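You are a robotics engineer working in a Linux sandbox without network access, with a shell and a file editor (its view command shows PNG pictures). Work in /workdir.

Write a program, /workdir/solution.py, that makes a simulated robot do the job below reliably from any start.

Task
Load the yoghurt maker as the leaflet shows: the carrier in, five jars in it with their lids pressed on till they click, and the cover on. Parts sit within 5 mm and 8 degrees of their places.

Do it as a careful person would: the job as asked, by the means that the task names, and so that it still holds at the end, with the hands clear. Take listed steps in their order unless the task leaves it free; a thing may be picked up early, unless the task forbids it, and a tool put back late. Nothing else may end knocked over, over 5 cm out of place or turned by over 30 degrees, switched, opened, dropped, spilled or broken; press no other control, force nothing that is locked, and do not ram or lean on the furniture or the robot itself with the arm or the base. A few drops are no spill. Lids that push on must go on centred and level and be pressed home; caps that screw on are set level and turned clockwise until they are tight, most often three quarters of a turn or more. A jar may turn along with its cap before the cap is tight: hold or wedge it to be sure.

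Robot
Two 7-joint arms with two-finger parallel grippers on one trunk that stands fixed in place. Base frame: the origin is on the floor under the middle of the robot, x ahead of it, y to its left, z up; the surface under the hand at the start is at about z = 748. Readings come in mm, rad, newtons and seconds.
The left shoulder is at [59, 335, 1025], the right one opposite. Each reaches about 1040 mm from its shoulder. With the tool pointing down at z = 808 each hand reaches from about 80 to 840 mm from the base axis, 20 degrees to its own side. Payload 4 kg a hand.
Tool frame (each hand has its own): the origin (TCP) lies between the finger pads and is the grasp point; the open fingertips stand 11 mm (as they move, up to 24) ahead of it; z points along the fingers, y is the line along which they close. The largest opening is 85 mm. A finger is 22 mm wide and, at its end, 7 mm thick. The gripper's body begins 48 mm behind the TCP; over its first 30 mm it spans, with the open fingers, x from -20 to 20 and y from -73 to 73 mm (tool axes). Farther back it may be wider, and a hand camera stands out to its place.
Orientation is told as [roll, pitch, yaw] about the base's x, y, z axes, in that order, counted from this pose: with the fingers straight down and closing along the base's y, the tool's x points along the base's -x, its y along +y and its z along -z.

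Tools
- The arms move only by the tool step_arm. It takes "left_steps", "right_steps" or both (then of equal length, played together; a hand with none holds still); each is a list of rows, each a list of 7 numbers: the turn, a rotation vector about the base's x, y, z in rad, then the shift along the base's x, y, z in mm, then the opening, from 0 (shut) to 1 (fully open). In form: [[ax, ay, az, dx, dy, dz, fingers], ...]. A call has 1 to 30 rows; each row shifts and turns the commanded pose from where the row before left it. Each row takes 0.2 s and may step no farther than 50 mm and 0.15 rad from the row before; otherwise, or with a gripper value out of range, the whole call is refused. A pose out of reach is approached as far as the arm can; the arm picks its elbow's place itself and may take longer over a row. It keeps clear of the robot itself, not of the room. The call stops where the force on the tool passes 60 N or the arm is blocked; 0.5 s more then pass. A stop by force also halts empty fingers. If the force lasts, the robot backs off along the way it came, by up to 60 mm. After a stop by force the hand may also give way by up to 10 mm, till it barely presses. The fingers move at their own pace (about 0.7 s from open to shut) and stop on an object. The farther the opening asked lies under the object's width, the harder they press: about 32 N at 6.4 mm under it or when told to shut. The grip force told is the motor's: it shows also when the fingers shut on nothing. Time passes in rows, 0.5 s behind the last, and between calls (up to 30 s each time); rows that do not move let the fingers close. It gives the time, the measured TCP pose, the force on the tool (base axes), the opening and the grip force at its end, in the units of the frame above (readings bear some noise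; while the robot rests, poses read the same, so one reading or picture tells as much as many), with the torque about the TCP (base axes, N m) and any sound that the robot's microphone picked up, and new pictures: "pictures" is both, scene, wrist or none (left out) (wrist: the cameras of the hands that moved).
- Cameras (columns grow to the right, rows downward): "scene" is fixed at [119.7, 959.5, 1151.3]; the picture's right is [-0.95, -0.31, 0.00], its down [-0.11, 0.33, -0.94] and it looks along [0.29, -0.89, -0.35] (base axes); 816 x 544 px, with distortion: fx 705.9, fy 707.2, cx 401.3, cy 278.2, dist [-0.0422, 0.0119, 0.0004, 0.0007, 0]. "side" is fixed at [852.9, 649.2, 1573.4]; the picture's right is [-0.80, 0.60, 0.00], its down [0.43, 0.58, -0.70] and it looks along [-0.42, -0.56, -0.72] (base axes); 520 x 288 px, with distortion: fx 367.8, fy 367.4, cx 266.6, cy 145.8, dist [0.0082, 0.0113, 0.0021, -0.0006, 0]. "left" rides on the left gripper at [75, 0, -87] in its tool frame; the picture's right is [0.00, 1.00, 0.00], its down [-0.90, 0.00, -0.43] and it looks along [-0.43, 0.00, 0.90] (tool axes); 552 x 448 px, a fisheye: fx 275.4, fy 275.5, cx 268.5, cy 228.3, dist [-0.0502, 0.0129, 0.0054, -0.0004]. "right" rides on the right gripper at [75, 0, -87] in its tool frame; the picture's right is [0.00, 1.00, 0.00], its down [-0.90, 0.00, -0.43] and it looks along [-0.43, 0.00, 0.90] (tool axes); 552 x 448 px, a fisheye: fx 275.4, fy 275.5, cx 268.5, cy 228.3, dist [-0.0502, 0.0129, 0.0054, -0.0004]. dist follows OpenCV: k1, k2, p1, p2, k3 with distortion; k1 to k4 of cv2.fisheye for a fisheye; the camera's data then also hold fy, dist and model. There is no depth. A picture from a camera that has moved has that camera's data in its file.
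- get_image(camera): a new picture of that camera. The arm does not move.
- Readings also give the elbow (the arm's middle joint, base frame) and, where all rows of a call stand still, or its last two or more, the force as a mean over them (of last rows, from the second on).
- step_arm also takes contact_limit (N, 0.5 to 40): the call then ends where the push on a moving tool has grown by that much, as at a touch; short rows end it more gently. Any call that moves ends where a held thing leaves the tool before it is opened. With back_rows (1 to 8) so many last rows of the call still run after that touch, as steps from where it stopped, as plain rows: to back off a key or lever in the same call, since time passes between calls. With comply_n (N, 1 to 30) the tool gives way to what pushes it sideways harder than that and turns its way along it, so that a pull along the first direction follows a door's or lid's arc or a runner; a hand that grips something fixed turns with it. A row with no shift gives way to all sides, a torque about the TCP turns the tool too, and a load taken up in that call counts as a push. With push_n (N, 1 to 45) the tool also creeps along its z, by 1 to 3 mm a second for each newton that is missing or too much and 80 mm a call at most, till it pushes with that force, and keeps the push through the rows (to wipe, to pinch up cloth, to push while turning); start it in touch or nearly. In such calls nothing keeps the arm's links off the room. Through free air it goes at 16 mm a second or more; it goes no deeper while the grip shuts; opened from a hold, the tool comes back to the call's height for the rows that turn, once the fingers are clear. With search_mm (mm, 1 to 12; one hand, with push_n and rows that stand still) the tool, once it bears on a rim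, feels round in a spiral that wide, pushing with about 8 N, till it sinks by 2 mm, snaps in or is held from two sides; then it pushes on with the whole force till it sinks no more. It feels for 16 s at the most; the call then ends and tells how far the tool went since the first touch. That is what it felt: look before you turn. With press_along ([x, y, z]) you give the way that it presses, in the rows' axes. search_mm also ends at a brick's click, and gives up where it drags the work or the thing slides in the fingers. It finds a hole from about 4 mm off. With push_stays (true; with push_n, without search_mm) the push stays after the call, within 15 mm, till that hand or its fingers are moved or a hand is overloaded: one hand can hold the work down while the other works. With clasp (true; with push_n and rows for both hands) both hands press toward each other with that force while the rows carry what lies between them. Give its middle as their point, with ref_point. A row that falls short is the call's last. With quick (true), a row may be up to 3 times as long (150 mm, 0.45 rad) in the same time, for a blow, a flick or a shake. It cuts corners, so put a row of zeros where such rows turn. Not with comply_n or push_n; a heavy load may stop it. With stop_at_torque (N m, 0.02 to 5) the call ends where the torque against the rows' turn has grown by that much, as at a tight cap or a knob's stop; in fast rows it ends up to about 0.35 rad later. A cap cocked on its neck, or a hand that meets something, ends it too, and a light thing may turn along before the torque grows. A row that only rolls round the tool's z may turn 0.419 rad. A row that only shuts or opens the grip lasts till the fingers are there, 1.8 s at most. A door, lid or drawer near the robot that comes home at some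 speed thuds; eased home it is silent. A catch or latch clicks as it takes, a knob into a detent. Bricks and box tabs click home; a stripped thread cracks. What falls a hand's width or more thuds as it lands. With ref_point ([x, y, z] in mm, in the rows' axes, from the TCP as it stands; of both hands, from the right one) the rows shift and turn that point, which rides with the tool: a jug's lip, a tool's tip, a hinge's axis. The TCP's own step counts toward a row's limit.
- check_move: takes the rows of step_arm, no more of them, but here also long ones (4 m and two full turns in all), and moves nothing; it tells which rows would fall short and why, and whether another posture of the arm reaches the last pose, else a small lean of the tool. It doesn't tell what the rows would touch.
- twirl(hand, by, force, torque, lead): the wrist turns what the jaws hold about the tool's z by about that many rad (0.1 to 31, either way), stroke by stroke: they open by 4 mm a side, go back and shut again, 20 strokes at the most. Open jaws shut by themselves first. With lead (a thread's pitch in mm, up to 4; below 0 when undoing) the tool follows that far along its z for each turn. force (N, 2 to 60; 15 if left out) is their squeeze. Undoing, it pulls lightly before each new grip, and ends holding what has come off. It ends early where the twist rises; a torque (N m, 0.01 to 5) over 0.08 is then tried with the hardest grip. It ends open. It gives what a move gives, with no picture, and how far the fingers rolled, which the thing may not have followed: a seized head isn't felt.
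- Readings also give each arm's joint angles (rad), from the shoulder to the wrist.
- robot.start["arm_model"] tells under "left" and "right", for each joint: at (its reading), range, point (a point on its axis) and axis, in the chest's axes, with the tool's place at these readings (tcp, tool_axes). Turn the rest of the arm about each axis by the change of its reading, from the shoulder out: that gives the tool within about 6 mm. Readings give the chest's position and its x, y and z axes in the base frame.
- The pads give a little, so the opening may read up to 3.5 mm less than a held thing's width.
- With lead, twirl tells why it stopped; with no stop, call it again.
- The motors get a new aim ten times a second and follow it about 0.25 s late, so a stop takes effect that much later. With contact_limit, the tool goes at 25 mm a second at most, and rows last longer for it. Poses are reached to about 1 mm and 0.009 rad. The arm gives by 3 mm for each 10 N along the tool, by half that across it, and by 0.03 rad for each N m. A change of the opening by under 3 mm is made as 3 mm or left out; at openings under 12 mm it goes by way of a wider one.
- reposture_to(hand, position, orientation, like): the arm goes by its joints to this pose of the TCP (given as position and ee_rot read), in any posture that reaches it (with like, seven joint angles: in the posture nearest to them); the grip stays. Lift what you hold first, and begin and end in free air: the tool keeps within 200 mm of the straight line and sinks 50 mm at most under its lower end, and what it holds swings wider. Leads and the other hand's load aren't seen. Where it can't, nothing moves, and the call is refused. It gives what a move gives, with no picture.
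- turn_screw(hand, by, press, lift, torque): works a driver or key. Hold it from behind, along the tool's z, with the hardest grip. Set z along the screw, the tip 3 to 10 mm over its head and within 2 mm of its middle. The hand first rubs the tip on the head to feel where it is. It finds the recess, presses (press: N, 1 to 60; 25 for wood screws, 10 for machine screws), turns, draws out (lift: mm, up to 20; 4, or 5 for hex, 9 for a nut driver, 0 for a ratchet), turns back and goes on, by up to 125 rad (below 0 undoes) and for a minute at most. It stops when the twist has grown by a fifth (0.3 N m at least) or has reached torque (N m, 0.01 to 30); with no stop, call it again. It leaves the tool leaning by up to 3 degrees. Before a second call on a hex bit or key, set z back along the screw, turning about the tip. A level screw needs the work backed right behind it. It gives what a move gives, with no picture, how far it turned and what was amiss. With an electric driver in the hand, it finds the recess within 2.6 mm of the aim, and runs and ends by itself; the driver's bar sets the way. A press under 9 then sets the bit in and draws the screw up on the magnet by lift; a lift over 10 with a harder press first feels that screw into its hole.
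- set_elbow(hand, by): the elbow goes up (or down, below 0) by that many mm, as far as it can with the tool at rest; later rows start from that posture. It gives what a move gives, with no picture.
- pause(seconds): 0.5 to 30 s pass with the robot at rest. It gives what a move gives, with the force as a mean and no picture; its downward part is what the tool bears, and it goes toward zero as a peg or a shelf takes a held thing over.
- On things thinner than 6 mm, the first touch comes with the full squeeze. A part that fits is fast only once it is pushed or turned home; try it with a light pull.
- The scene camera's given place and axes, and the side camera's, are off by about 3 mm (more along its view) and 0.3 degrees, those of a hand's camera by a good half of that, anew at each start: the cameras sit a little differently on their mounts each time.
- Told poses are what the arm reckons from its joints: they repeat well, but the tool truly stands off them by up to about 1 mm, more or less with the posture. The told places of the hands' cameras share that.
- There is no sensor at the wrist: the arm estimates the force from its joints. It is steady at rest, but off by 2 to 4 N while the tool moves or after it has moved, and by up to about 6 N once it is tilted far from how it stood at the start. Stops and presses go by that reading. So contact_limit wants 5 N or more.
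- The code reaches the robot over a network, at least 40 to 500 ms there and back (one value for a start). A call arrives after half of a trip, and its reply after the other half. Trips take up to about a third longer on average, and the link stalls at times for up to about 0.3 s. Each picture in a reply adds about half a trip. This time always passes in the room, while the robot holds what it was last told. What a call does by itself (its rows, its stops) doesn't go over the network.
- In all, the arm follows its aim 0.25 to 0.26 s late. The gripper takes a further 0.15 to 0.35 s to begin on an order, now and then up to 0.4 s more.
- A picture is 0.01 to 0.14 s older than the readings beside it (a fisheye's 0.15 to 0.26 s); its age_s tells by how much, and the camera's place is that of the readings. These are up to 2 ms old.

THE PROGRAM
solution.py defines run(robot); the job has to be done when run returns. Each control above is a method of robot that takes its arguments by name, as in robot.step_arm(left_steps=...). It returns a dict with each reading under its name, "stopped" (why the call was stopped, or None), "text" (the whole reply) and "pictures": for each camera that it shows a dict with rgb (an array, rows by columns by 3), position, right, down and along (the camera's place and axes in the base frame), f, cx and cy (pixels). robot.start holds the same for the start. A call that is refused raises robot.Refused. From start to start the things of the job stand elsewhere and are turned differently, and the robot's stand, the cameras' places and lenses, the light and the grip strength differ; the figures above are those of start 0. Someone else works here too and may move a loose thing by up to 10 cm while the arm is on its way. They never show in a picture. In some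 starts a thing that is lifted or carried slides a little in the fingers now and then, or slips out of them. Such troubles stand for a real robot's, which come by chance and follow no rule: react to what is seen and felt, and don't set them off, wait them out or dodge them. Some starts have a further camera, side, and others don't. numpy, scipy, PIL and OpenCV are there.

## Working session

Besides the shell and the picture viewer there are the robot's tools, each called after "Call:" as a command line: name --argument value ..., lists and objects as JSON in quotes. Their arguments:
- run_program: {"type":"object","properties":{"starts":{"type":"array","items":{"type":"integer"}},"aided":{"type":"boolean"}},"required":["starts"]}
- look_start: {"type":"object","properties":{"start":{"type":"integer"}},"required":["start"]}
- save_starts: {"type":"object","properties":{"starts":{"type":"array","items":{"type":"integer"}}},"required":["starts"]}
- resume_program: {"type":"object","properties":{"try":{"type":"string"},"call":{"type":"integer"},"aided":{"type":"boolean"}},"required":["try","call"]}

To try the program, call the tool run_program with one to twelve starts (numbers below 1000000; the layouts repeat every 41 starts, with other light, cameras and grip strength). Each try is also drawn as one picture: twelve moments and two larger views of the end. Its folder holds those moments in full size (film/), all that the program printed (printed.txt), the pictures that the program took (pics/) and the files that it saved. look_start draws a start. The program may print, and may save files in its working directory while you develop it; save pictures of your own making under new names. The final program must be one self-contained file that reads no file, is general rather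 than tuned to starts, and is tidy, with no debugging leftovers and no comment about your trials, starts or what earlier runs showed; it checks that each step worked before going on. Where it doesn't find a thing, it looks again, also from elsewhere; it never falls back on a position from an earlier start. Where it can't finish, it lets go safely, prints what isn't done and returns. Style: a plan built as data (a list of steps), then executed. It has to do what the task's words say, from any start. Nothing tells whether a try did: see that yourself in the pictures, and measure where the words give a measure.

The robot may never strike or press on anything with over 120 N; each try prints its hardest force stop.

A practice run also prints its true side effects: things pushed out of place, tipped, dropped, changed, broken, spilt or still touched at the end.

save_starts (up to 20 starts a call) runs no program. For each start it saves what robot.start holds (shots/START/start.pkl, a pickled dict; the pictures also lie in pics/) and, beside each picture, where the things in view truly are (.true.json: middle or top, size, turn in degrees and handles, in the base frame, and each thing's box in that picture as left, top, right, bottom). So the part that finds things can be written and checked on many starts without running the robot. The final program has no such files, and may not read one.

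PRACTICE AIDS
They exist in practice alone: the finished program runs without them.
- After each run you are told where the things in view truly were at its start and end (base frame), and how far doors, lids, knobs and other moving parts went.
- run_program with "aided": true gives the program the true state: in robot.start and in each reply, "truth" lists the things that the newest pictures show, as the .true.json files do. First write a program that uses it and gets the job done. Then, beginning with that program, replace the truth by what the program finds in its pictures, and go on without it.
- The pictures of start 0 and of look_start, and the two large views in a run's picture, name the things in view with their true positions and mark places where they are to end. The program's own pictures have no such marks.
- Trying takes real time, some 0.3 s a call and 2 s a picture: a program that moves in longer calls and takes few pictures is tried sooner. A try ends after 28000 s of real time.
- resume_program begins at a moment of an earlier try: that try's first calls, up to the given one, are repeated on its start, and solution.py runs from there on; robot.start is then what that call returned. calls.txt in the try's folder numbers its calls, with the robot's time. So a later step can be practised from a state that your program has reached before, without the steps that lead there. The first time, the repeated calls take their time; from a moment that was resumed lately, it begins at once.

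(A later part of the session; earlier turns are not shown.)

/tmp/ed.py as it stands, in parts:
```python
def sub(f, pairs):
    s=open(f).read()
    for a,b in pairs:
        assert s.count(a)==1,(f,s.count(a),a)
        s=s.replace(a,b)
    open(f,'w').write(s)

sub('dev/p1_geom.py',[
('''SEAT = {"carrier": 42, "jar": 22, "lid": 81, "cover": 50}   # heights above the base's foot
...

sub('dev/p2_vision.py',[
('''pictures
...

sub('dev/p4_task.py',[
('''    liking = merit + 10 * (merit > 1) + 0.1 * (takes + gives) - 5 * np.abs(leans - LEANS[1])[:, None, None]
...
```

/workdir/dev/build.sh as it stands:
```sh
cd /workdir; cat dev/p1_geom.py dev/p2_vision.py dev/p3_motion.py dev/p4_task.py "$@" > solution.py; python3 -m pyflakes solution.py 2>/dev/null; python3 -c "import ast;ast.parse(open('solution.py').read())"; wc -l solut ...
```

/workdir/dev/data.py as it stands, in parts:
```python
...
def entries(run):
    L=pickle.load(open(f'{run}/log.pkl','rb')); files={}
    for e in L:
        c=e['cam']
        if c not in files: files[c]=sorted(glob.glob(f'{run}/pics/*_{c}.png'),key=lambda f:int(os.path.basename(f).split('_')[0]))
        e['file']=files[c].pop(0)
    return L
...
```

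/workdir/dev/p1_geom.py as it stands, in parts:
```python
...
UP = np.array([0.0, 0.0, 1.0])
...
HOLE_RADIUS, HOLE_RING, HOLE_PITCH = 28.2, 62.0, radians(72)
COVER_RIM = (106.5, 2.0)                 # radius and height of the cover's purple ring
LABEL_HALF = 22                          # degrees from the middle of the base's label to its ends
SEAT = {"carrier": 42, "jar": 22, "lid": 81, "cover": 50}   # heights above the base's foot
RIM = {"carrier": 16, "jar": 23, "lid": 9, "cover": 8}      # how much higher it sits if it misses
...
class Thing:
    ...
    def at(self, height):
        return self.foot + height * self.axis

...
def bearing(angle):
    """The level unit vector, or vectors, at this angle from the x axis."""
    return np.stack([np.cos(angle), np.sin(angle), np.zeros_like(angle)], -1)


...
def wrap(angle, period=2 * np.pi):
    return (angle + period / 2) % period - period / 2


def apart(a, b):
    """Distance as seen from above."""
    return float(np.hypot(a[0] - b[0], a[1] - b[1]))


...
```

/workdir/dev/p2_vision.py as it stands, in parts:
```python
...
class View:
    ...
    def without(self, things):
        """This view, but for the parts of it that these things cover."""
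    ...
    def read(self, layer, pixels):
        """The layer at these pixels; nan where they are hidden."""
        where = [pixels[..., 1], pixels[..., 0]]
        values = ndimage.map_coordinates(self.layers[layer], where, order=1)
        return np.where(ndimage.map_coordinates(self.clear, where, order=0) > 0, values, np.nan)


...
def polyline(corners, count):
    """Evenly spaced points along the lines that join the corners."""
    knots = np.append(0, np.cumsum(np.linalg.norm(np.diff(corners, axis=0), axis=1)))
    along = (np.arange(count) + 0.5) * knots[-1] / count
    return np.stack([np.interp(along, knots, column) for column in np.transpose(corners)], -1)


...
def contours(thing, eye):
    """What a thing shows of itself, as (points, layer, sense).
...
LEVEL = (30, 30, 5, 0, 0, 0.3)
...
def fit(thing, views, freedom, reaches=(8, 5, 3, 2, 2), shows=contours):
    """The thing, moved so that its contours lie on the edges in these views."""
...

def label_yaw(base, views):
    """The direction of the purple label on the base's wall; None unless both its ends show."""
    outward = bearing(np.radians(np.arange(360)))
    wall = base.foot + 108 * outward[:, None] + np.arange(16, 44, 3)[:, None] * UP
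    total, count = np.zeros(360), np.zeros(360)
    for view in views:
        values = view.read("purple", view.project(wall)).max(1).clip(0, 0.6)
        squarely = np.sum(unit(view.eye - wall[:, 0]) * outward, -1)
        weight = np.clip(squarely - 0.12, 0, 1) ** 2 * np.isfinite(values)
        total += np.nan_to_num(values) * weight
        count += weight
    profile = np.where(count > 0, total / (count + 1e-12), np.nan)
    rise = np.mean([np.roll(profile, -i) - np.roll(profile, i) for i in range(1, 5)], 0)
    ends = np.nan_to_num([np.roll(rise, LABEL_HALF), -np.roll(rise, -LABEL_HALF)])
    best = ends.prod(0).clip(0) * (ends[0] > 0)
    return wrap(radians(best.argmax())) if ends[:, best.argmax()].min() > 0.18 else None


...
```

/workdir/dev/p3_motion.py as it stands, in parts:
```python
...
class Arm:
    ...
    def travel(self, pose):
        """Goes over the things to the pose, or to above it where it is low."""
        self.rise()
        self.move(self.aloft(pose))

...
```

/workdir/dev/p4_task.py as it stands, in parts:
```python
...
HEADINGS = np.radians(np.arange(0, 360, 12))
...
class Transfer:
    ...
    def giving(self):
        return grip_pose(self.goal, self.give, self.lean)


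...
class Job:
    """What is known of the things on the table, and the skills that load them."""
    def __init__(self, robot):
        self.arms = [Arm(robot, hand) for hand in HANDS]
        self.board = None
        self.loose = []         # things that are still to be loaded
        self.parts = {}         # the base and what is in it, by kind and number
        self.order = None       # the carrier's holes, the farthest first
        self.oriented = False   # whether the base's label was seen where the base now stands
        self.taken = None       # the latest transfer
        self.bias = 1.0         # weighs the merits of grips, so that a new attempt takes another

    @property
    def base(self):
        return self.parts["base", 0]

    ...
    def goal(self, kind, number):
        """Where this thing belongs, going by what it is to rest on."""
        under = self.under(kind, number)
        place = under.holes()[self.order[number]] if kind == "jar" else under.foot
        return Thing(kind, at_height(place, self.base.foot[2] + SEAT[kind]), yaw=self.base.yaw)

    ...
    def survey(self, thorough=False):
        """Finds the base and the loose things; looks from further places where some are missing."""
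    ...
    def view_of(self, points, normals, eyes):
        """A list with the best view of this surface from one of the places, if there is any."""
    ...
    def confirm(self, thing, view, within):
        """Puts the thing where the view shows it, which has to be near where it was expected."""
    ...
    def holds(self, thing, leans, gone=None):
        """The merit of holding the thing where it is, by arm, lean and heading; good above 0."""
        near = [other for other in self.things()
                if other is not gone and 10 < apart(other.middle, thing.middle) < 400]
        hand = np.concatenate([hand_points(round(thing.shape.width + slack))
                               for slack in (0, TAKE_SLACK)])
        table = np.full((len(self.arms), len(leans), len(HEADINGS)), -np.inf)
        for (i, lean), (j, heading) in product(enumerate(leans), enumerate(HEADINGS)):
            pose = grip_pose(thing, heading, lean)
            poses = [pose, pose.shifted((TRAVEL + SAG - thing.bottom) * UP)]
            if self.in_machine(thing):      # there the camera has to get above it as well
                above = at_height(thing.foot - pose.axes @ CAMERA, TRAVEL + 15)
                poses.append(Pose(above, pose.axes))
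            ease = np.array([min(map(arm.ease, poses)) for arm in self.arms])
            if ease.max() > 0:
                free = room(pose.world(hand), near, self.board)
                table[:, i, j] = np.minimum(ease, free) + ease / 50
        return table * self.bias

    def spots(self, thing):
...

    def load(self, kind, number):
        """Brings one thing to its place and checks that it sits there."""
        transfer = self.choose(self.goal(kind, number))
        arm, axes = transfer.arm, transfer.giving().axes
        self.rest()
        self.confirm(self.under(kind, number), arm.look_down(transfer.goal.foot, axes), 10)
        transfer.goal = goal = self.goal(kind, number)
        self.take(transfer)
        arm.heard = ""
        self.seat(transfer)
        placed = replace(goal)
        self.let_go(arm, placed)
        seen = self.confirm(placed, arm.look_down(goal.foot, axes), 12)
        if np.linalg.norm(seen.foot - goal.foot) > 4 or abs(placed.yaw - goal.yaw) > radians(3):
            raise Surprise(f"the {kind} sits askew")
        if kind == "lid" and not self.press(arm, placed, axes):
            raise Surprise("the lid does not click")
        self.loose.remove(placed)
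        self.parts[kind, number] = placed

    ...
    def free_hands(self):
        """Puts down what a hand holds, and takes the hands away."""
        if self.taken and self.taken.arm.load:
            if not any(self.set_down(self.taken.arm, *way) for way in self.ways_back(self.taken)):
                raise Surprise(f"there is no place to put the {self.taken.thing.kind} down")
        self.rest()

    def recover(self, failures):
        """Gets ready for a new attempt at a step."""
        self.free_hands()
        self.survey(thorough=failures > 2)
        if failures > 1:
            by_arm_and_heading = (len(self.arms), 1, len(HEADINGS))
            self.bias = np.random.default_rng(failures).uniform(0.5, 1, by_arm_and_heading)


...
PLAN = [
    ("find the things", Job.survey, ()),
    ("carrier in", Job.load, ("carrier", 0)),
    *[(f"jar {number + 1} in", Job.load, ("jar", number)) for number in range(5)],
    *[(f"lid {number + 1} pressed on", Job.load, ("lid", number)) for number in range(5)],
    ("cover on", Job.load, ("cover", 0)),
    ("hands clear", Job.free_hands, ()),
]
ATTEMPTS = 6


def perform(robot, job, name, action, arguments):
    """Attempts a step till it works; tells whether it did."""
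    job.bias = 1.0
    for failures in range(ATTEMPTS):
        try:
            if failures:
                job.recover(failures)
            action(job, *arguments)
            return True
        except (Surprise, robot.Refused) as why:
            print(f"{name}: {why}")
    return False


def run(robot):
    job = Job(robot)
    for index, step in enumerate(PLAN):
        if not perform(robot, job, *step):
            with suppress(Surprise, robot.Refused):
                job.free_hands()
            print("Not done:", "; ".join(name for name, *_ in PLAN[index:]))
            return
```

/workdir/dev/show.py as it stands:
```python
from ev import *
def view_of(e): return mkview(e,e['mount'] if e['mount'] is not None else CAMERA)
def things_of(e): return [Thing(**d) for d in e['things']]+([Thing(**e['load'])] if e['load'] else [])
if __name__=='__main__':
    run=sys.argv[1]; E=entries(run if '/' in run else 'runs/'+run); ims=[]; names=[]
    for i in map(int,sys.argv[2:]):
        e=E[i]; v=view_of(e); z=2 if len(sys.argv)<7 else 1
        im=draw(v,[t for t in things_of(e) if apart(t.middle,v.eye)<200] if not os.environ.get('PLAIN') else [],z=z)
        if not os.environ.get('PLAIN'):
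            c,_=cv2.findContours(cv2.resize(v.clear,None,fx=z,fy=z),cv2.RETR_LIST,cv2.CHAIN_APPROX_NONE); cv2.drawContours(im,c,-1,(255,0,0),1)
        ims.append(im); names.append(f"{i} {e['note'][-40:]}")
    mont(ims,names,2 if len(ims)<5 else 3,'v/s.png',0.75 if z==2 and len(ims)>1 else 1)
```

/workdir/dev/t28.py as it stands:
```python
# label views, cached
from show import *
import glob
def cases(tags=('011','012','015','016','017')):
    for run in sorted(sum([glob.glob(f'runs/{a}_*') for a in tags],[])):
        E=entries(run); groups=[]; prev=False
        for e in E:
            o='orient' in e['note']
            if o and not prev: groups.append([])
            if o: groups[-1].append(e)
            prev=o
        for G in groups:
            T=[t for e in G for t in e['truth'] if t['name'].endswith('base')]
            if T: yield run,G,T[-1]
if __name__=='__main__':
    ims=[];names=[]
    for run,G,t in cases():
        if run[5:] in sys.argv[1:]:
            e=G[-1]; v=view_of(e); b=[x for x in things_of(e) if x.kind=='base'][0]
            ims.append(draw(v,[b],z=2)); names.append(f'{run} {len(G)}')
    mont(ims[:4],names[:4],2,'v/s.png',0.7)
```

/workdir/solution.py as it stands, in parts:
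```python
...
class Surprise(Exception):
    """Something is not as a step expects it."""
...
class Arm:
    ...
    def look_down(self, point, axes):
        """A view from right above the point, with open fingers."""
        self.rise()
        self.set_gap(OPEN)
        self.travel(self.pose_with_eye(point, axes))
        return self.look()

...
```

```bash
cd /workdir && cp solution.py dev/solution_018.py && mkdir -p dev/bak4 && cp dev/p[1-4]_*.py dev/bak4/ && cat > /tmp/ed2.py <<'E'
exec(open('/tmp/ed.py').read().split("sub('dev/p1_geom.py'")[0])
sub('dev/p1_geom.py',[
('''LABEL_HALF = 22                          # degrees from the middle of the base's label to its ends
''','''LABEL = (41.2, 15.5, 41.5)               # half the width of the base's label, from and to height
'''),
])
sub('dev/p2_vision.py',[
('''def label_yaw(base, views):
''','''def with_label(base, eye):
    """The contours of the base, and that of its label."""
    half, low, high = LABEL
    corners = [(-half, low), (half, low), (half, high), (-half, high), (-half, low)]
    along, height = polyline(corners, 80).T
    label = base.at(height[:, None]) + base.radius * bearing(base.yaw + along / base.radius)
    return contours(base, eye) + [(label, "purple", 1)]


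def label_yaw(base, views):
'''),
('''    outward = bearing(np.radians(np.arange(360)))
    wall = base.foot + 108 * outward[:, None] + np.arange(16, 44, 3)[:, None] * UP
''','''    half, low, high = LABEL
    outward = bearing(np.radians(np.arange(360)))
    wall = base.at(np.linspace(low, high, 10)[:, None]) + base.radius * outward[:, None]
'''),
('''    ends = np.nan_to_num([np.roll(rise, LABEL_HALF), -np.roll(rise, -LABEL_HALF)])
    best = ends.prod(0).clip(0) * (ends[0] > 0)
    return wrap(radians(best.argmax())) if ends[:, best.argmax()].min() > 0.18 else None
''','''    degrees = round(np.degrees(half / base.radius))
    ends = np.nan_to_num([np.roll(rise, degrees), -np.roll(rise, -degrees)])
    middle = np.argmax(ends.prod(0).clip(0) * (ends[0] > 0))
    if ends[:, middle].min() <= 0.18:
        return None
    return wrap(fit(replace(base, yaw=radians(middle)), views[-1:], LEVEL, (5, 3, 2), with_label).yaw)
'''),
('''    return wrap(fit(replace(base, yaw=radians(middle)), views[-1:], LEVEL, (5, 3, 2), with_label).yaw)
''','''    roughly = replace(base, yaw=wrap(radians(middle)))
    return fit(roughly, views[-1:], LEVEL, (5, 3, 2), with_label).yaw
'''),
])
sub('dev/p4_task.py',[
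('''        self.bias = 1.0         # weighs the merits of grips, so that a new attempt takes another
''','''        self.failures = 0       # of the step in hand
'''),
('''        return table * self.bias
''','''        if self.failures > 1:       # a new attempt is to favour other grips
            chance = np.random.default_rng(self.failures)
            table *= chance.uniform(0.5, 1, (len(self.arms), 1, len(HEADINGS)))
        return table
'''),
('''    def load(self, kind, number):
''','''    def verify(self, placed, goal, view):
        """Checks that the thing sits at its goal; the carrier closely, as the jars go by it."""
        seen = self.confirm(placed, view, 12)
        off = apart(seen.foot, goal.foot) + HOLE_RING * abs(placed.yaw - goal.yaw)
        limit = 2.5 if goal.kind == "carrier" and self.failures < 3 else 4
        if off > limit or abs(seen.foot[2] - goal.foot[2]) > 4:
            raise Surprise(f"the {goal.kind} sits askew")

    def load(self, kind, number):
'''),
('''        seen = self.confirm(placed, arm.look_down(goal.foot, axes), 12)
        if np.linalg.norm(seen.foot - goal.foot) > 4 or abs(placed.yaw - goal.yaw) > radians(3):
            raise Surprise(f"the {kind} sits askew")
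''','''        self.verify(placed, goal, arm.look_down(goal.foot, axes))
'''),
('''    def recover(self, failures):
''','''    def recover(self):
'''),
('''        self.survey(thorough=failures > 2)
        if failures > 1:
            by_arm_and_heading = (len(self.arms), 1, len(HEADINGS))
            self.bias = np.random.default_rng(failures).uniform(0.5, 1, by_arm_and_heading)
''','''        self.survey(thorough=self.failures > 2)
'''),
('''    job.bias = 1.0
    for failures in range(ATTEMPTS):
        try:
            if failures:
                job.recover(failures)
            action(job, *arguments)
            return True
        except (Surprise, robot.Refused) as why:
            print(f"{name}: {why}")
    return False
''','''    job.failures = 0
    while job.failures < ATTEMPTS:
        try:
            if job.failures:
                job.recover()
            action(job, *arguments)
            return True
        except (Surprise, robot.Refused) as why:
            print(f"{name}: {why}")
            job.failures += 1
    return False
'''),
])
E
python3 /tmp/ed2.py && cat > dev/t31.py <<'E'
from t28 import *
out=[]
for run,G,t in cases(('011','012','013','014','015','016','017')):
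    T=things_of(G[-1]); B=[x for x in T if x.kind=='base']
    if not B: continue
    b=B[0]; jars=[x for x in T if x.kind=='jar' and apart(x.foot,b.foot)>108]
    y=label_yaw(b,[view_of(e).without(jars) for e in G])
    if y is None: print(run,len(G),'none'); continue
    e=np.degrees(wrap(y-radians(t['yaw']-90))); out.append(e)
    if len(G)>1 or abs(e)>.75: print(run,len(G),G[-1]['call'],round(e,2))
print(len(out),np.mean(out).round(2),np.std(out).round(2),np.abs(out).max().round(2))
E
python3 dev/t31.py; cat dev/inj.sh
```

```text
runs/012_start16 3 27 -0.24
runs/012_start3 6 35 0.49
runs/012_start40 3 27 0.11
runs/017_start85 6 35 -0.05
runs/017_start87 2 23 -0.34
61 0.05 0.37 0.71
# usage: inj.sh "('jar','lid')" p "(0,1)"
cd /workdir; sed "s/KINDS_/$1/; s/P_)/$2)/; s/SHARE_/$3/" dev/inject.py > /tmp/inject.py; sh dev/build.sh dev/dbg.py /tmp/inject.py
```

```bash
cd /workdir && cat > /tmp/twist.py <<'E'

del PLAN[3:-1]
_seat=Job.seat; _n=[]
def _twisted(self,tr):
    if tr.goal.kind=='carrier' and not _n:
        _n.append(1); tr=replace(tr,give=tr.give+radians(4))
    _seat(self,tr)
Job.seat=_twisted
E
sh dev/build.sh dev/dbg.py /tmp/twist.py
```

```text
1458 solution.py
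```

Call:
run_program --starts '[1021,17,11,84,3,23]' --aided true

```text
start 1021: the program ran to its end; ended at 200 s after 110 calls; force stops 0; side effects: none; picture: runs/019_start1021/film.png
truly, at the start (base frame, mm): yoghurt maker base middle [696.0, -20.0, 789.0], turned -91.0 degrees; jar carrier middle [679.0, -291.0, 785.0], turned -9.0 degrees; yoghurt jar middle [484.0, 367.0, 794.0], turned 92.0 degrees; yoghurt jar middle [493.0, 287.0, 794.0], turned 21.0 degrees; yoghurt jar middle [527.0, 189.0, 794.0], turned -91.0 degrees; yoghurt jar middle [538.0, 101.0, 794.0], turned 124.0 degrees; yoghurt jar middle [525.0, 23.0, 794.0], turned -91.0 degrees; maker cover middle [699.0, 276.0, 801.0], turned -100.0 degrees; yoghurt lid middle [523.0, -59.0, 767.0], turned -91.0 degrees; yoghurt lid middle [467.0, -391.0, 767.0], turned 46.0 degrees; yoghurt lid middle [521.0, -225.0, 767.0], turned -91.0 degrees; yoghurt lid middle [520.0, -308.0, 767.0], turned -91.0 degrees; yoghurt lid middle [529.0, -531.0, 755.0], turned 174.0 degrees; bamboo board middle [646.0, -19.0, 754.0], turned -91.0 degrees
truly, at the end (base frame, mm): yoghurt maker base middle [696.0, -20.0, 789.0], turned -91.0 degrees; jar carrier middle [696.0, -19.0, 827.0], turned -19.0 degrees; yoghurt jar middle [484.0, 367.0, 794.0], turned 92.0 degrees; yoghurt jar middle [493.0, 287.0, 794.0], turned 21.0 degrees; yoghurt jar middle [747.0, 17.0, 816.0], turned -140.0 degrees; yoghurt jar middle [538.0, 101.0, 794.0], turned 124.0 degrees; yoghurt jar middle [525.0, 23.0, 794.0], turned -91.0 degrees; maker cover middle [699.0, 276.0, 801.0], turned -100.0 degrees; yoghurt lid middle [523.0, -59.0, 767.0], turned -91.0 degrees; yoghurt lid middle [467.0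, -391.0, 767.0], turned 46.0 degrees; yoghurt lid middle [521.0, -225.0, 767.0], turned -91.0 degrees; yoghurt lid middle [520.0, -308.0, 767.0], turned -91.0 degrees; yoghurt lid middle [529.0, -531.0, 755.0], turned 174.0 degrees
carrier in: the carrier sits askew

start 17: the program ran to its end; ended at 207 s after 110 calls; force stops 0; side effects: none; picture: runs/019_start17/film.png
truly, at the start (base frame, mm): yoghurt maker base middle [741.0, -98.0, 789.0], turned -90.0 degrees; jar carrier middle [746.0, -353.0, 785.0], turned -90.0 degrees; yoghurt jar middle [517.0, 349.0, 787.0], turned 115.0 degrees; yoghurt jar middle [654.0, 388.0, 774.0], turned -1.0 degrees; yoghurt jar middle [569.0, 108.0, 794.0], turned -90.0 degrees; yoghurt jar middle [569.0, 25.0, 794.0], turned -90.0 degrees; yoghurt jar middle [569.0, -58.0, 794.0], turned -90.0 degrees; maker cover middle [741.0, 167.0, 801.0], turned -90.0 degrees; yoghurt lid middle [569.0, -140.0, 767.0], turned -90.0 degrees; yoghurt lid middle [569.0, -223.0, 767.0], turned -90.0 degrees; yoghurt lid middle [569.0, -306.0, 767.0], turned -90.0 degrees; yoghurt lid middle [589.0, -431.0, 767.0], turned -72.0 degrees; yoghurt lid middle [612.0, -532.0, 764.0], turned 17.0 degrees; bamboo board middle [691.0, -98.0, 754.0], turned -90.0 degrees
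truly, at the end (base frame, mm): yoghurt maker base middle [741.0, -98.0, 789.0], turned -90.0 degrees; jar carrier middle [741.0, -98.0, 827.0], turned -89.0 degrees; yoghurt jar middle [517.0, 349.0, 787.0], turned 115.0 degrees; yoghurt jar middle [654.0, 388.0, 774.0], turned -1.0 degrees; yoghurt jar middle [791.0, -60.0, 816.0], turned -138.0 degrees; yoghurt jar middle [569.0, 25.0, 794.0], turned -90.0 degrees; yoghurt jar middle [569.0, -58.0, 794.0], turned -90.0 degrees; maker cover middle [741.0, 167.0, 801.0], turned -90.0 degrees; yoghurt lid middle [569.0, -140.0, 767.0], turned -90.0 degrees; yoghurt lid middle [569.0, -223.0, 767.0], turned -90.0 degrees; yoghurt lid middle [569.0, -306.0, 767.0], turned -90.0 degrees; yoghurt lid middle [589.0, -431.0, 767.0], turned -72.0 degrees; yoghurt lid middle [612.0, -532.0, 764.0], turned 17.0 degrees
carrier in: the carrier sits askew

start 11: the program ran to its end; ended at 224 s after 124 calls; force stops 0; side effects: none; picture: runs/019_start11/film.png
truly, at the start (base frame, mm): yoghurt maker base middle [706.0, 51.0, 789.0], turned 94.0 degrees; jar carrier middle [687.0, -223.0, 785.0], turned -91.0 degrees; yoghurt jar middle [571.0, 483.0, 782.0], turned 107.0 degrees; yoghurt jar middle [523.0, 326.0, 794.0], turned -91.0 degrees; yoghurt jar middle [521.0, 243.0, 794.0], turned -91.0 degrees; yoghurt jar middle [519.0, 160.0, 794.0], turned -91.0 degrees; yoghurt jar middle [488.0, 402.0, 794.0], turned 155.0 degrees; maker cover middle [695.0, 297.0, 801.0], turned -91.0 degrees; yoghurt lid middle [481.0, 5.0, 767.0], turned -82.0 degrees; yoghurt lid middle [525.0, -80.0, 767.0], turned -98.0 degrees; yoghurt lid middle [511.0, -171.0, 767.0], turned -91.0 degrees; yoghurt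 lid middle [578.0, -410.0, 762.0], turned -3.0 degrees; yoghurt lid middle [494.0, -413.0, 755.0], turned 161.0 degrees; bamboo board middle [638.0, 34.0, 754.0], turned -91.0 degrees
truly, at the end (base frame, mm): yoghurt maker base middle [706.0, 51.0, 789.0], turned 94.0 degrees; jar carrier middle [705.0, 50.0, 827.0], turned -49.0 degrees; yoghurt jar middle [571.0, 483.0, 782.0], turned 107.0 degrees; yoghurt jar middle [523.0, 326.0, 794.0], turned -91.0 degrees; yoghurt jar middle [521.0, 243.0, 794.0], turned -91.0 degrees; yoghurt jar middle [519.0, 160.0, 794.0], turned -91.0 degrees; yoghurt jar middle [767.0, 57.0, 816.0], turned 173.0 degrees; maker cover middle [709.0, 349.0, 801.0], turned -90.0 degrees; yoghurt lid middle [481.0, 5.0, 767.0], turned -82.0 degrees; yoghurt lid middle [525.0, -80.0, 767.0], turned -98.0 degrees; yoghurt lid middle [511.0, -171.0, 767.0], turned -91.0 degrees; yoghurt lid middle [578.0, -410.0, 762.0], turned -3.0 degrees; yoghurt lid middle [494.0, -413.0, 755.0], turned 161.0 degrees
carrier in: the carrier sits askew

start 84: the program ran to its end; ended at 206 s after 110 calls; force stops 0; side effects: none; picture: runs/019_start84/film.png
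truly, at the start (base frame, mm): yoghurt maker base middle [606.0, 44.0, 789.0], turned -90.0 degrees; jar carrier middle [600.0, -327.0, 785.0], turned 104.0 degrees; yoghurt jar middle [465.0, 498.0, 782.0], turned 17.0 degrees; yoghurt jar middle [419.0, 338.0, 794.0], turned -11.0 degrees; yoghurt jar middle [435.0, 251.0, 794.0], turned -90.0 degrees; yoghurt jar middle [435.0, 168.0, 794.0], turned -90.0 degrees; yoghurt jar middle [405.0, 83.0, 794.0], turned 88.0 degrees; maker cover middle [608.0, 309.0, 801.0], turned -90.0 degrees; yoghurt lid middle [488.0, -134.0, 767.0], turned 53.0 degrees; yoghurt lid middle [634.0, -152.0, 767.0], turned 159.0 degrees; yoghurt lid middle [400.0, -162.0, 767.0], turned -164.0 degrees; yoghurt lid middle [394.0, -251.0, 767.0], turned 179.0 degrees; yoghurt lid middle [414.0, -423.0, 755.0], turned -3.0 degrees; bamboo board middle [556.0, 44.0, 754.0], turned -90.0 degrees; yoghurt maker leaflet middle [872.0, -15.0, 881.0], turned -94.0 degrees
truly, at the end (base frame, mm): yoghurt maker base middle [606.0, 44.0, 789.0], turned -90.0 degrees; jar carrier middle [606.0, 45.0, 827.0], turned 125.0 degrees; yoghurt jar middle [465.0, 498.0, 782.0], turned 17.0 degrees; yoghurt jar middle [419.0, 338.0, 794.0], turned -11.0 degrees; yoghurt jar middle [435.0, 251.0, 794.0], turned -90.0 degrees; yoghurt jar middle [658.0, 81.0, 816.0], turned 18.0 degrees; yoghurt jar middle [405.0, 83.0, 794.0], turned 88.0 degrees; maker cover middle [608.0, 309.0, 801.0], turned -90.0 degrees; yoghurt lid middle [488.0, -134.0, 767.0], turned 53.0 degrees; yoghurt lid middle [634.0, -152.0, 767.0], turned 159.0 degrees; yoghurt lid middle [400.0, -162.0, 767.0], turned -164.0 degrees; yoghurt lid middle [394.0, -251.0, 767.0],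 turned 179.0 degrees; yoghurt lid middle [414.0, -423.0, 755.0], turned -3.0 degrees
carrier in: the carrier sits askew

start 3: the program ran to its end; ended at 265 s after 156 calls; force stops 0; side effects: none; picture: runs/019_start3/film.png
truly, at the start (base frame, mm): yoghurt maker base middle [670.0, 11.0, 789.0], turned 89.0 degrees; jar carrier middle [645.0, -215.0, 785.0], turned -90.0 degrees; yoghurt jar middle [494.0, 502.0, 782.0], turned 64.0 degrees; yoghurt jar middle [429.0, 355.0, 794.0], turned 35.0 degrees; yoghurt jar middle [520.0, 367.0, 794.0], turned 98.0 degrees; yoghurt jar middle [443.0, 170.0, 794.0], turned -173.0 degrees; yoghurt jar middle [664.0, 211.0, 794.0], turned 7.0 degrees; maker cover middle [683.0, 382.0, 801.0], turned -4.0 degrees; yoghurt lid middle [483.0, 254.0, 767.0], turned 13.0 degrees; yoghurt lid middle [468.0, -85.0, 767.0], turned -90.0 degrees; yoghurt lid middle [567.0, -388.0, 765.0], turned -167.0 degrees; yoghurt lid middle [436.0, -415.0, 755.0], turned 175.0 degrees; yoghurt lid middle [459.0, -279.0, 767.0], turned -150.0 degrees; bamboo board middle [590.0, 40.0, 754.0], turned -90.0 degrees
truly, at the end (base frame, mm): yoghurt maker base middle [670.0, 11.0, 789.0], turned 89.0 degrees; jar carrier middle [671.0, 10.0, 827.0], turned -54.0 degrees; yoghurt jar middle [733.0, 10.0, 816.0], turned -9.0 degrees; yoghurt jar middle [429.0, 355.0, 794.0], turned 35.0 degrees; yoghurt jar middle [520.0, 367.0, 794.0], turned 98.0 degrees; yoghurt jar middle [443.0, 170.0, 794.0], turned -173.0 degrees; yoghurt jar middle [656.0, 208.0, 794.0], turned -2.0 degrees; maker cover middle [683.0, 382.0, 801.0], turned -4.0 degrees; yoghurt lid middle [483.0, 254.0, 767.0], turned 13.0 degrees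; yoghurt lid middle [468.0, -85.0, 767.0], turned -90.0 degrees; yoghurt lid middle [567.0, -388.0, 765.0], turned -167.0 degrees; yoghurt lid middle [436.0, -415.0, 755.0], turned 175.0 degrees; yoghurt lid middle [459.0, -279.0, 767.0], turned -150.0 degrees
carrier in: the carrier sits askew
jar 1 in: it slipped out of the fingers

start 23: the program ran to its end; ended at 192 s after 110 calls; force stops 0; side effects: none; picture: runs/019_start23/film.png
truly, at the start (base frame, mm): yoghurt maker base middle [540.0, 90.0, 789.0], turned -90.0 degrees; jar carrier middle [547.0, -282.0, 785.0], turned -168.0 degrees; yoghurt jar middle [355.0, 470.0, 794.0], turned -157.0 degrees; yoghurt jar middle [343.0, 558.0, 782.0], turned 117.0 degrees; yoghurt jar middle [351.0, 306.0, 794.0], turned 102.0 degrees; yoghurt jar middle [361.0, 153.0, 794.0], turned -96.0 degrees; yoghurt jar middle [341.0, 41.0, 794.0], turned -75.0 degrees; maker cover middle [550.0, 453.0, 801.0], turned 107.0 degrees; yoghurt lid middle [514.0, -81.0, 767.0], turned -48.0 degrees; yoghurt lid middle [368.0, -35.0, 767.0], turned -90.0 degrees; yoghurt lid middle [368.0, -118.0, 767.0], turned -90.0 degrees; yoghurt lid middle [606.0, -78.0, 767.0], turned 98.0 degrees; yoghurt lid middle [369.0, -262.0, 767.0], turned -19.0 degrees; bamboo board middle [490.0, 90.0, 754.0], turned -90.0 degrees
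truly, at the end (base frame, mm): yoghurt maker base middle [540.0, 90.0, 789.0], turned -90.0 degrees; jar carrier middle [540.0, 90.0, 827.0], turned -162.0 degrees; yoghurt jar middle [355.0, 470.0, 794.0], turned -157.0 degrees; yoghurt jar middle [343.0, 558.0, 782.0], turned 117.0 degrees; yoghurt jar middle [351.0, 306.0, 794.0], turned 102.0 degrees; yoghurt jar middle [361.0, 153.0, 794.0], turned -96.0 degrees; yoghurt jar middle [590.0, 54.0, 816.0], turned -112.0 degrees; maker cover middle [550.0, 453.0, 801.0], turned 107.0 degrees; yoghurt lid middle [514.0, -81.0, 767.0], turned -48.0 degrees; yoghurt lid middle [368.0, -35.0, 767.0], turned -90.0 degrees; yoghurt lid middle [368.0, -118.0, 767.0], turned -90.0 degrees; yoghurt lid middle [606.0, -78.0, 767.0], turned 98.0 degrees; yoghurt lid middle [369.0, -262.0, 767.0], turned -19.0 degrees
carrier in: the carrier sits askew
```

```bash
cd /workdir && python3 - <<'E'
import sys; sys.path.insert(0,'dev')
from show import *
E=entries('runs/019_start11'); last=None
for i,e in enumerate(E):
    c=[t for t in e['truth'] if t['name'].endswith('cover')]
    if c and c[0]['centre']!=last:
        last=c[0]['centre']; print(i,e['call'],e['note'][-50:],last,'| prev seen at',prev if i and 'prev' in dir() else None)
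    if c: prev=(i,e['call'])
E
grep -n "#" runs/019_start11/dev.txt | sed -n 1,32p | cut -c1-75; for s in 1021 17 11 84 3 23; do grep -h "label err" runs/019_start$s/dev.txt; done
```

```text
0 0 <module>/run [695.0, 297.0, 801.0] | prev seen at None
14 27 perform/survey/orient/view_of/look/picture [709.0, 349.0, 801.0] | prev seen at (13, 23)
1:STEP find the things #0
2:    #1 t8 repo l n0  [399.8 559.6 1040.0] F[-0 -3 1] gap 85.2 q[-0.6 0.3 
3:    #2 t16 repo r n0  [399.9 -559.8 1040.2] F[2 2 2] gap 85.2 q[-0.6 0.3 
4:    #3 t18 step l n7  [380.1 449.8 1040.3] F[-0 -2 -2] gap 85.2 q[-0.6 0.
5:    #5 t20 step l n9  [380.2 130.1 1040.4] F[-1 1 2] gap 85.2 q[0.0 0.1 -
6:    #7 t22 step l n6  [600.2 129.9 1038.8] F[-0 -2 0] gap 85.2 q[0.1 0.6 
7:    #9 t25 step l n9  [600.4 450.5 1041.3] F[0 -0 0] gap 85.2 q[-0.6 0.6 
8:    #11 t28 repo l n0  [399.2 559.9 1040.1] F[-1 -2 1] gap 85.2 q[-0.6 0.
9:    #12 t30 step r n7  [379.7 -450.4 1039.8] F[3 -1 0] gap 85.2 q[-0.5 0.
10:    #14 t33 step r n9  [380.1 -130.1 1040.1] F[2 -1 -1] gap 85.2 q[0.0 0
11:    #16 t35 step r n6  [600.2 -129.9 1039.3] F[0 2 1] gap 85.2 q[0.1 0.6
12:    #18 t37 step r n9  [600.1 -450.4 1040.2] F[-0 2 2] gap 85.2 q[-0.6 0
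26:    #20 t44 step r n13  [411.6 15.1 889.5] F[4 0 1] gap 85.2 q[0.3 0.6 -
27:    #22 t46 step r n6  [487.9 197.0 888.6] F[2 -2 2] gap 85.2 q[0.6 0.9 
28:    #24 t49 step r n10  [443.9 -180.9 1039.8] F[3 0 -0] gap 85.2 q[-0.6 
29:    #25 t53 repo r n0  [400.0 -560.3 1040.2] F[4 1 1] gap 85.2 q[-0.6 0.
30:    #26 t56 step l n10  [632.7 310.4 886.1] F[-1 -2 0] gap 85.2 q[-0.1 0
31:    #28 t58 step l n8  [777.5 303.8 890.5] F[-0 -2 1] gap 85.2 q[-0.3 0.
32:    #30 t60 step l n5  [773.9 294.8 890.1] F[-0 -1 2] gap 85.2 q[0.0 0.8
33:    #32 t63 step l n7  [585.9 427.3 1040.1] F[-0 -2 1] gap 85.2 q[-0.5 0
34:    #33 t65 repo l n0  [399.7 560.0 1039.8] F[-1 -1 -1] gap 85.2 q[-0.6 
35:    #34 t69 step r n14  [773.0 -192.1 890.4] F[1 1 2] gap 85.2 q[0.2 0.8
37:STEP carrier in #35
38:    #36 t72 step r n7  [586.0 -376.4 1040.7] F[3 1 0] gap 85.2 q[-0.4 0.
39:    #37 t74 repo r n0  [399.8 -560.5 1040.6] F[3 2 0] gap 85.2 q[-0.6 0.
40:    #38 t78 step r n17  [680.2 38.7 889.1] F[2 1 1] gap 85.2 q[0.4 0.8 -
43:    #40 t81 step r n7  [683.6 -221.2 907.3] F[2 1 1] gap 85.2 q[0.3 0.6 
45:    #42 t83 step r n1  [682.7 -220.6 907.0] F[2 1 2] gap 36.0 q[0.3 0.6 
46:    #43 t84 step r n2  [682.8 -220.4 907.4] F[1 1 2] gap 36.0 q[0.3 0.6 
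47:    #44 t88 step r n20 {'contact_limit': 10} [683.2 -220.3 808.8] F[1 2 
49:    #46 t90 step r n2  [681.7 -221.3 809.6] F[3 1 0] gap 36.0 q[0.3 0.8 
50:    #47 t91 step r n1  [682.0 -220.9 810.1] F[3 0 4] gap 19.5 q[0.3 0.8 
  label err [1.0 1.4 0.0] tilt 0/0 yaw 0.0
  label err [-0.5 0.0 0.0] tilt 0/0 yaw -0.1
  label err [0.0 0.6 0.0] tilt 0/0 yaw 1.3
  label err [0.2 1.7 0.0] tilt 0/0 yaw -0.6
  label err [0.7 -0.4 0.0] tilt 0/0 yaw 0.5
  label err [-0.3 0.7 0.0] tilt 0/0 yaw 0.2
```

```bash
cd /workdir && cat > /tmp/ed3.py <<'E'
exec(open('/tmp/ed.py').read().split("sub('dev/p1_geom.py'")[0])
sub('dev/p4_task.py',[
('''    ("hands clear", Job.free_hands, ()),
]
ATTEMPTS = 6
''',''']
LAST_STEP = ("hands clear", Job.free_hands, ())     # taken even where the plan breaks off
ATTEMPTS = 6
'''),
('''    job = Job(robot)
    for index, step in enumerate(PLAN):
        if not perform(robot, job, *step):
            with suppress(Surprise, robot.Refused):
                job.free_hands()
            print("Not done:", "; ".join(name for name, *_ in PLAN[index:]))
            return
''','''    job, undone = Job(robot), list(PLAN)
    while undone and perform(robot, job, *undone[0]):
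        del undone[0]
    if not perform(robot, job, *LAST_STEP):
        undone.append(LAST_STEP)
    if undone:
        print("Not done:", "; ".join(name for name, *_ in undone))
'''),
('''        self.failures = 0       # of the step in hand
''','''        self.failures = 0       # how often the present step has failed
'''),
])
E
python3 /tmp/ed3.py && cat > /tmp/fail.py <<'E'

_seat=Job.seat
def _never(self,tr):
    if tr.goal.kind=='jar':
        tr.arm.travel(tr.giving()); raise Surprise('forced')
    _seat(self,tr)
Job.seat=_never
E
sh dev/build.sh dev/dbg.py /tmp/fail.py
```

```text
1457 solution.py
```

Call:
run_program --starts '[21]' --aided true

```text
start 21: the program ran to its end; ended at 705 s after 324 calls; force stops 0; side effects: none; picture: runs/020_start21/film.png
truly, at the start (base frame, mm): yoghurt maker base middle [583.0, 90.0, 789.0], turned -90.0 degrees; jar carrier middle [593.0, -204.0, 785.0], turned 9.0 degrees; yoghurt jar middle [431.0, 495.0, 794.0], turned 94.0 degrees; yoghurt jar middle [411.0, 378.0, 794.0], turned -90.0 degrees; yoghurt jar middle [411.0, 295.0, 794.0], turned -90.0 degrees; yoghurt jar middle [411.0, 212.0, 794.0], turned -90.0 degrees; yoghurt jar middle [411.0, 129.0, 794.0], turned -90.0 degrees; maker cover middle [583.0, 355.0, 801.0], turned -90.0 degrees; yoghurt lid middle [412.0, 47.0, 767.0], turned -90.0 degrees; yoghurt lid middle [380.0, -43.0, 767.0], turned 82.0 degrees; yoghurt lid middle [412.0, -119.0, 767.0], turned -90.0 degrees; yoghurt lid middle [437.0, -202.0, 767.0], turned -88.0 degrees; yoghurt lid middle [413.0, -344.0, 764.0], turned -19.0 degrees; bamboo board middle [533.0, 90.0, 754.0], turned -90.0 degrees
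truly, at the end (base frame, mm): yoghurt maker base middle [583.0, 90.0, 789.0], turned -90.0 degrees; jar carrier middle [583.0, 90.0, 827.0], turned 54.0 degrees; yoghurt jar middle [433.0, 497.0, 794.0], turned 95.0 degrees; yoghurt jar middle [411.0, 378.0, 794.0], turned -90.0 degrees; yoghurt jar middle [411.0, 295.0, 794.0], turned -90.0 degrees; yoghurt jar middle [411.0, 212.0, 794.0], turned -90.0 degrees; yoghurt jar middle [437.0, 108.0, 794.0], turned -92.0 degrees; maker cover middle [583.0, 355.0, 801.0], turned -90.0 degrees; yoghurt lid middle [412.0, 47.0, 767.0], turned -90.0 degrees; yoghurt lid middle [380.0, -43.0, 767.0], turned 82.0 degrees; yoghurt lid middle [412.0, -119.0, 767.0], turned -90.0 degrees; yoghurt lid middle [437.0, -202.0, 767.0], turned -88.0 degrees; yoghurt lid middle [413.0, -345.0, 764.0], turned -19.0 degrees
jar 1 in: forced
jar 1 in: forced
jar 1 in: forced
jar 1 in: something is in the way of the jar
jar 1 in: forced
jar 1 in: forced
Not done: jar 1 in; jar 2 in; jar 3 in; jar 4 in; jar 5 in; lid 1 pressed on; lid 2 pressed on; lid 3 pressed on; lid 4 pressed on; lid 5 pressed on; cover on
```

```bash
cd /workdir && grep -B12 -A3 "in the way" runs/020_start21/dev.txt | cut -c1-135; grep -E "stock jar \[4[0-9][0-9] 1[0-4]" runs/020_start21/dev.txt | cut -c1-100; tail -8 runs/020_start21/dev.txt | cut -c1-100
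```

```text
STEP jar 1 in #187
    #188 t410 repo r n0  [399.6 -560.1 1039.6] F[1 -0 -1] gap 85.1 q[-0.6 0.3 0.0 1.6 0.0 1.3 0.0]  
    #189 t414 step r n16  [615.7 59.6 891.8] F[-1 -1 -0] gap 85.1 q[0.8 0.9 -0.1 1.1 0.7 1.1 -1.6]  
  fit confirm<load carrier pic60 s0.81 moved [-0.2 0.8 -1.0] err [-1.2 0.9 -1.0] tilt 0/0 yaw -0.2
 take jar right lean 32 take 36 give -24 merit 13.0 from [411 129 760] to [632 54 782]
    #191 t417 step r n9  [407.5 125.8 902.9] F[1 -0 -2] gap 85.1 q[0.8 0.5 -0.3 1.9 1.0 0.4 -1.3]  
  fit confirm<take jar pic61 s0.85 moved [0.3 -0.1 0.0] err [-0.1 -0.2 0.0] tilt 0/0
    #193 t419 step r n1  [407.4 125.8 903.1] F[0 -1 -2] gap 70.4 q[0.8 0.5 -0.3 1.9 1.0 0.4 -1.3]  
    #194 t420 step r n2  [407.4 125.8 903.1] F[0 -1 -2] gap 70.4 q[0.8 0.5 -0.3 1.9 1.0 0.4 -1.3]  
    #195 t425 step r n17 {'contact_limit': 10} [406.6 127.7 837.2] F[-0 0 -0] gap 70.4 q[1.0 0.6 -0.0 1.9 1.3 0.2 -1.7] stopped in row 
    #196 t426 step r n4 {'contact_limit': 10} [407.7 126.1 837.8] F[-1 -0 -0] gap 70.4 q[1.0 0.6 -0.0 1.9 1.4 0.2 -1.7] stopped in row 
    #197 t428 step r n4 {'contact_limit': 10} [407.6 127.5 837.2] F[0 -0 0] gap 70.4 q[1.0 0.6 -0.0 1.9 1.3 0.2 -1.6] stopped in row 4 
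  !! take: something is in the way of the jar
 recover
 free_hands
    #198 t429 step r n3  [406.6 126.0 895.9] F[0 -2 -4] gap 70.4 q[0.8 0.5 -0.3 1.9 1.1 0.4 -1.3]  
  stock jar [411 128 760] s0.67 err [-0.5 -0.7 0.0] tilt 0/0
  stock jar [411 129 760] s0.65 err [-0.4 -0.4 0.0] tilt 0/0
  stock jar [411 129 760] s0.66 err [-0.2 -0.4 0.0] tilt 0/0
  stock jar [411 129 760] s0.69 err [-0.4 -0.1 0.0] tilt 0/0
  stock jar [411 129 760] s0.63 err [-0.5 -0.1 0.0] tilt 0/0
  stock jar [436 108 760] s0.70 err [-0.6 -0.5 0.0] tilt 0/0
  stock jar [436 108 760] s0.65 err [-0.7 -0.3 0.0] tilt 0/0
  stock jar [437 108 760] s0.68 err [-0.4 -0.5 0.0] tilt 0/0
  stock jar [436 108 760] s0.63 err [-0.7 -0.2 0.0] tilt 0/0
    #318 t689 step l n2  [431.5 497.5 862.1] F[-1 -1 -0] gap 54.1 q[-1.2 0.6 -0.8 2.0 0.2 0.6 1.0]  
    #319 t695 step l n26 {'contact_limit': 7} [431.0 496.9 821.2] F[-2 0 0] gap 54.1 q[-1.1 0.7 -0.7
    #320 t696 step l n6 {'contact_limit': 7} [431.2 497.3 821.2] F[-2 0 -1] gap 54.1 q[-1.1 0.7 -0.7
  let go at [431.2 496.9 760.1]
    #321 t698 step l n1  [431.7 497.5 821.3] F[-2 0 1] gap 63.2 q[-1.1 0.7 -0.7 2.1 0.3 0.4 1.0]  
    #322 t699 step l n3  [430.7 497.4 897.0] F[-3 0 -0] gap 63.2 q[-1.3 0.5 -0.8 2.0 0.2 0.7 1.0]  
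    #323 t701 step l n4  [416.1 528.2 1039.4] F[-1 2 -0] gap 63.2 q[-1.5 0.3 -1.0 1.7 -0.0 1.1 1.2] 
    #324 t705 repo l n0  [400.2 559.3 1039.4] F[-0 -1 -0] gap 63.2 q[-0.6 0.3 -0.0 1.6 0.0 1.3 0.0] 
```

```bash
cd /workdir && sh dev/build.sh && awk 'length>100' solution.py | wc -l; grep -n "truth\|open(\|pickle\|bias\|LABEL_HALF" solution.py; md5sum solution.py; tail -42 solution.py
```

```text
1371 solution.py
0
7192e636edea534c798249b7e340bc80  solution.py
    def recover(self):
        """Gets ready for a new attempt at a step."""
        self.free_hands()
        self.survey(thorough=self.failures > 2)


# ---------------------------------------------------------------- the plan

PLAN = [
    ("find the things", Job.survey, ()),
    ("carrier in", Job.load, ("carrier", 0)),
    *[(f"jar {number + 1} in", Job.load, ("jar", number)) for number in range(5)],
    *[(f"lid {number + 1} pressed on", Job.load, ("lid", number)) for number in range(5)],
    ("cover on", Job.load, ("cover", 0)),
]
LAST_STEP = ("hands clear", Job.free_hands, ())     # taken even where the plan breaks off
ATTEMPTS = 6


def perform(robot, job, name, action, arguments):
    """Attempts a step till it works; tells whether it did."""
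    job.failures = 0
    while job.failures < ATTEMPTS:
        try:
            if job.failures:
                job.recover()
            action(job, *arguments)
            return True
        except (Surprise, robot.Refused) as why:
            print(f"{name}: {why}")
            job.failures += 1
    return False


def run(robot):
    job, undone = Job(robot), list(PLAN)
    while undone and perform(robot, job, *undone[0]):
        del undone[0]
    if not perform(robot, job, *LAST_STEP):
        undone.append(LAST_STEP)
    if undone:
        print("Not done:", "; ".join(name for name, *_ in undone))
```

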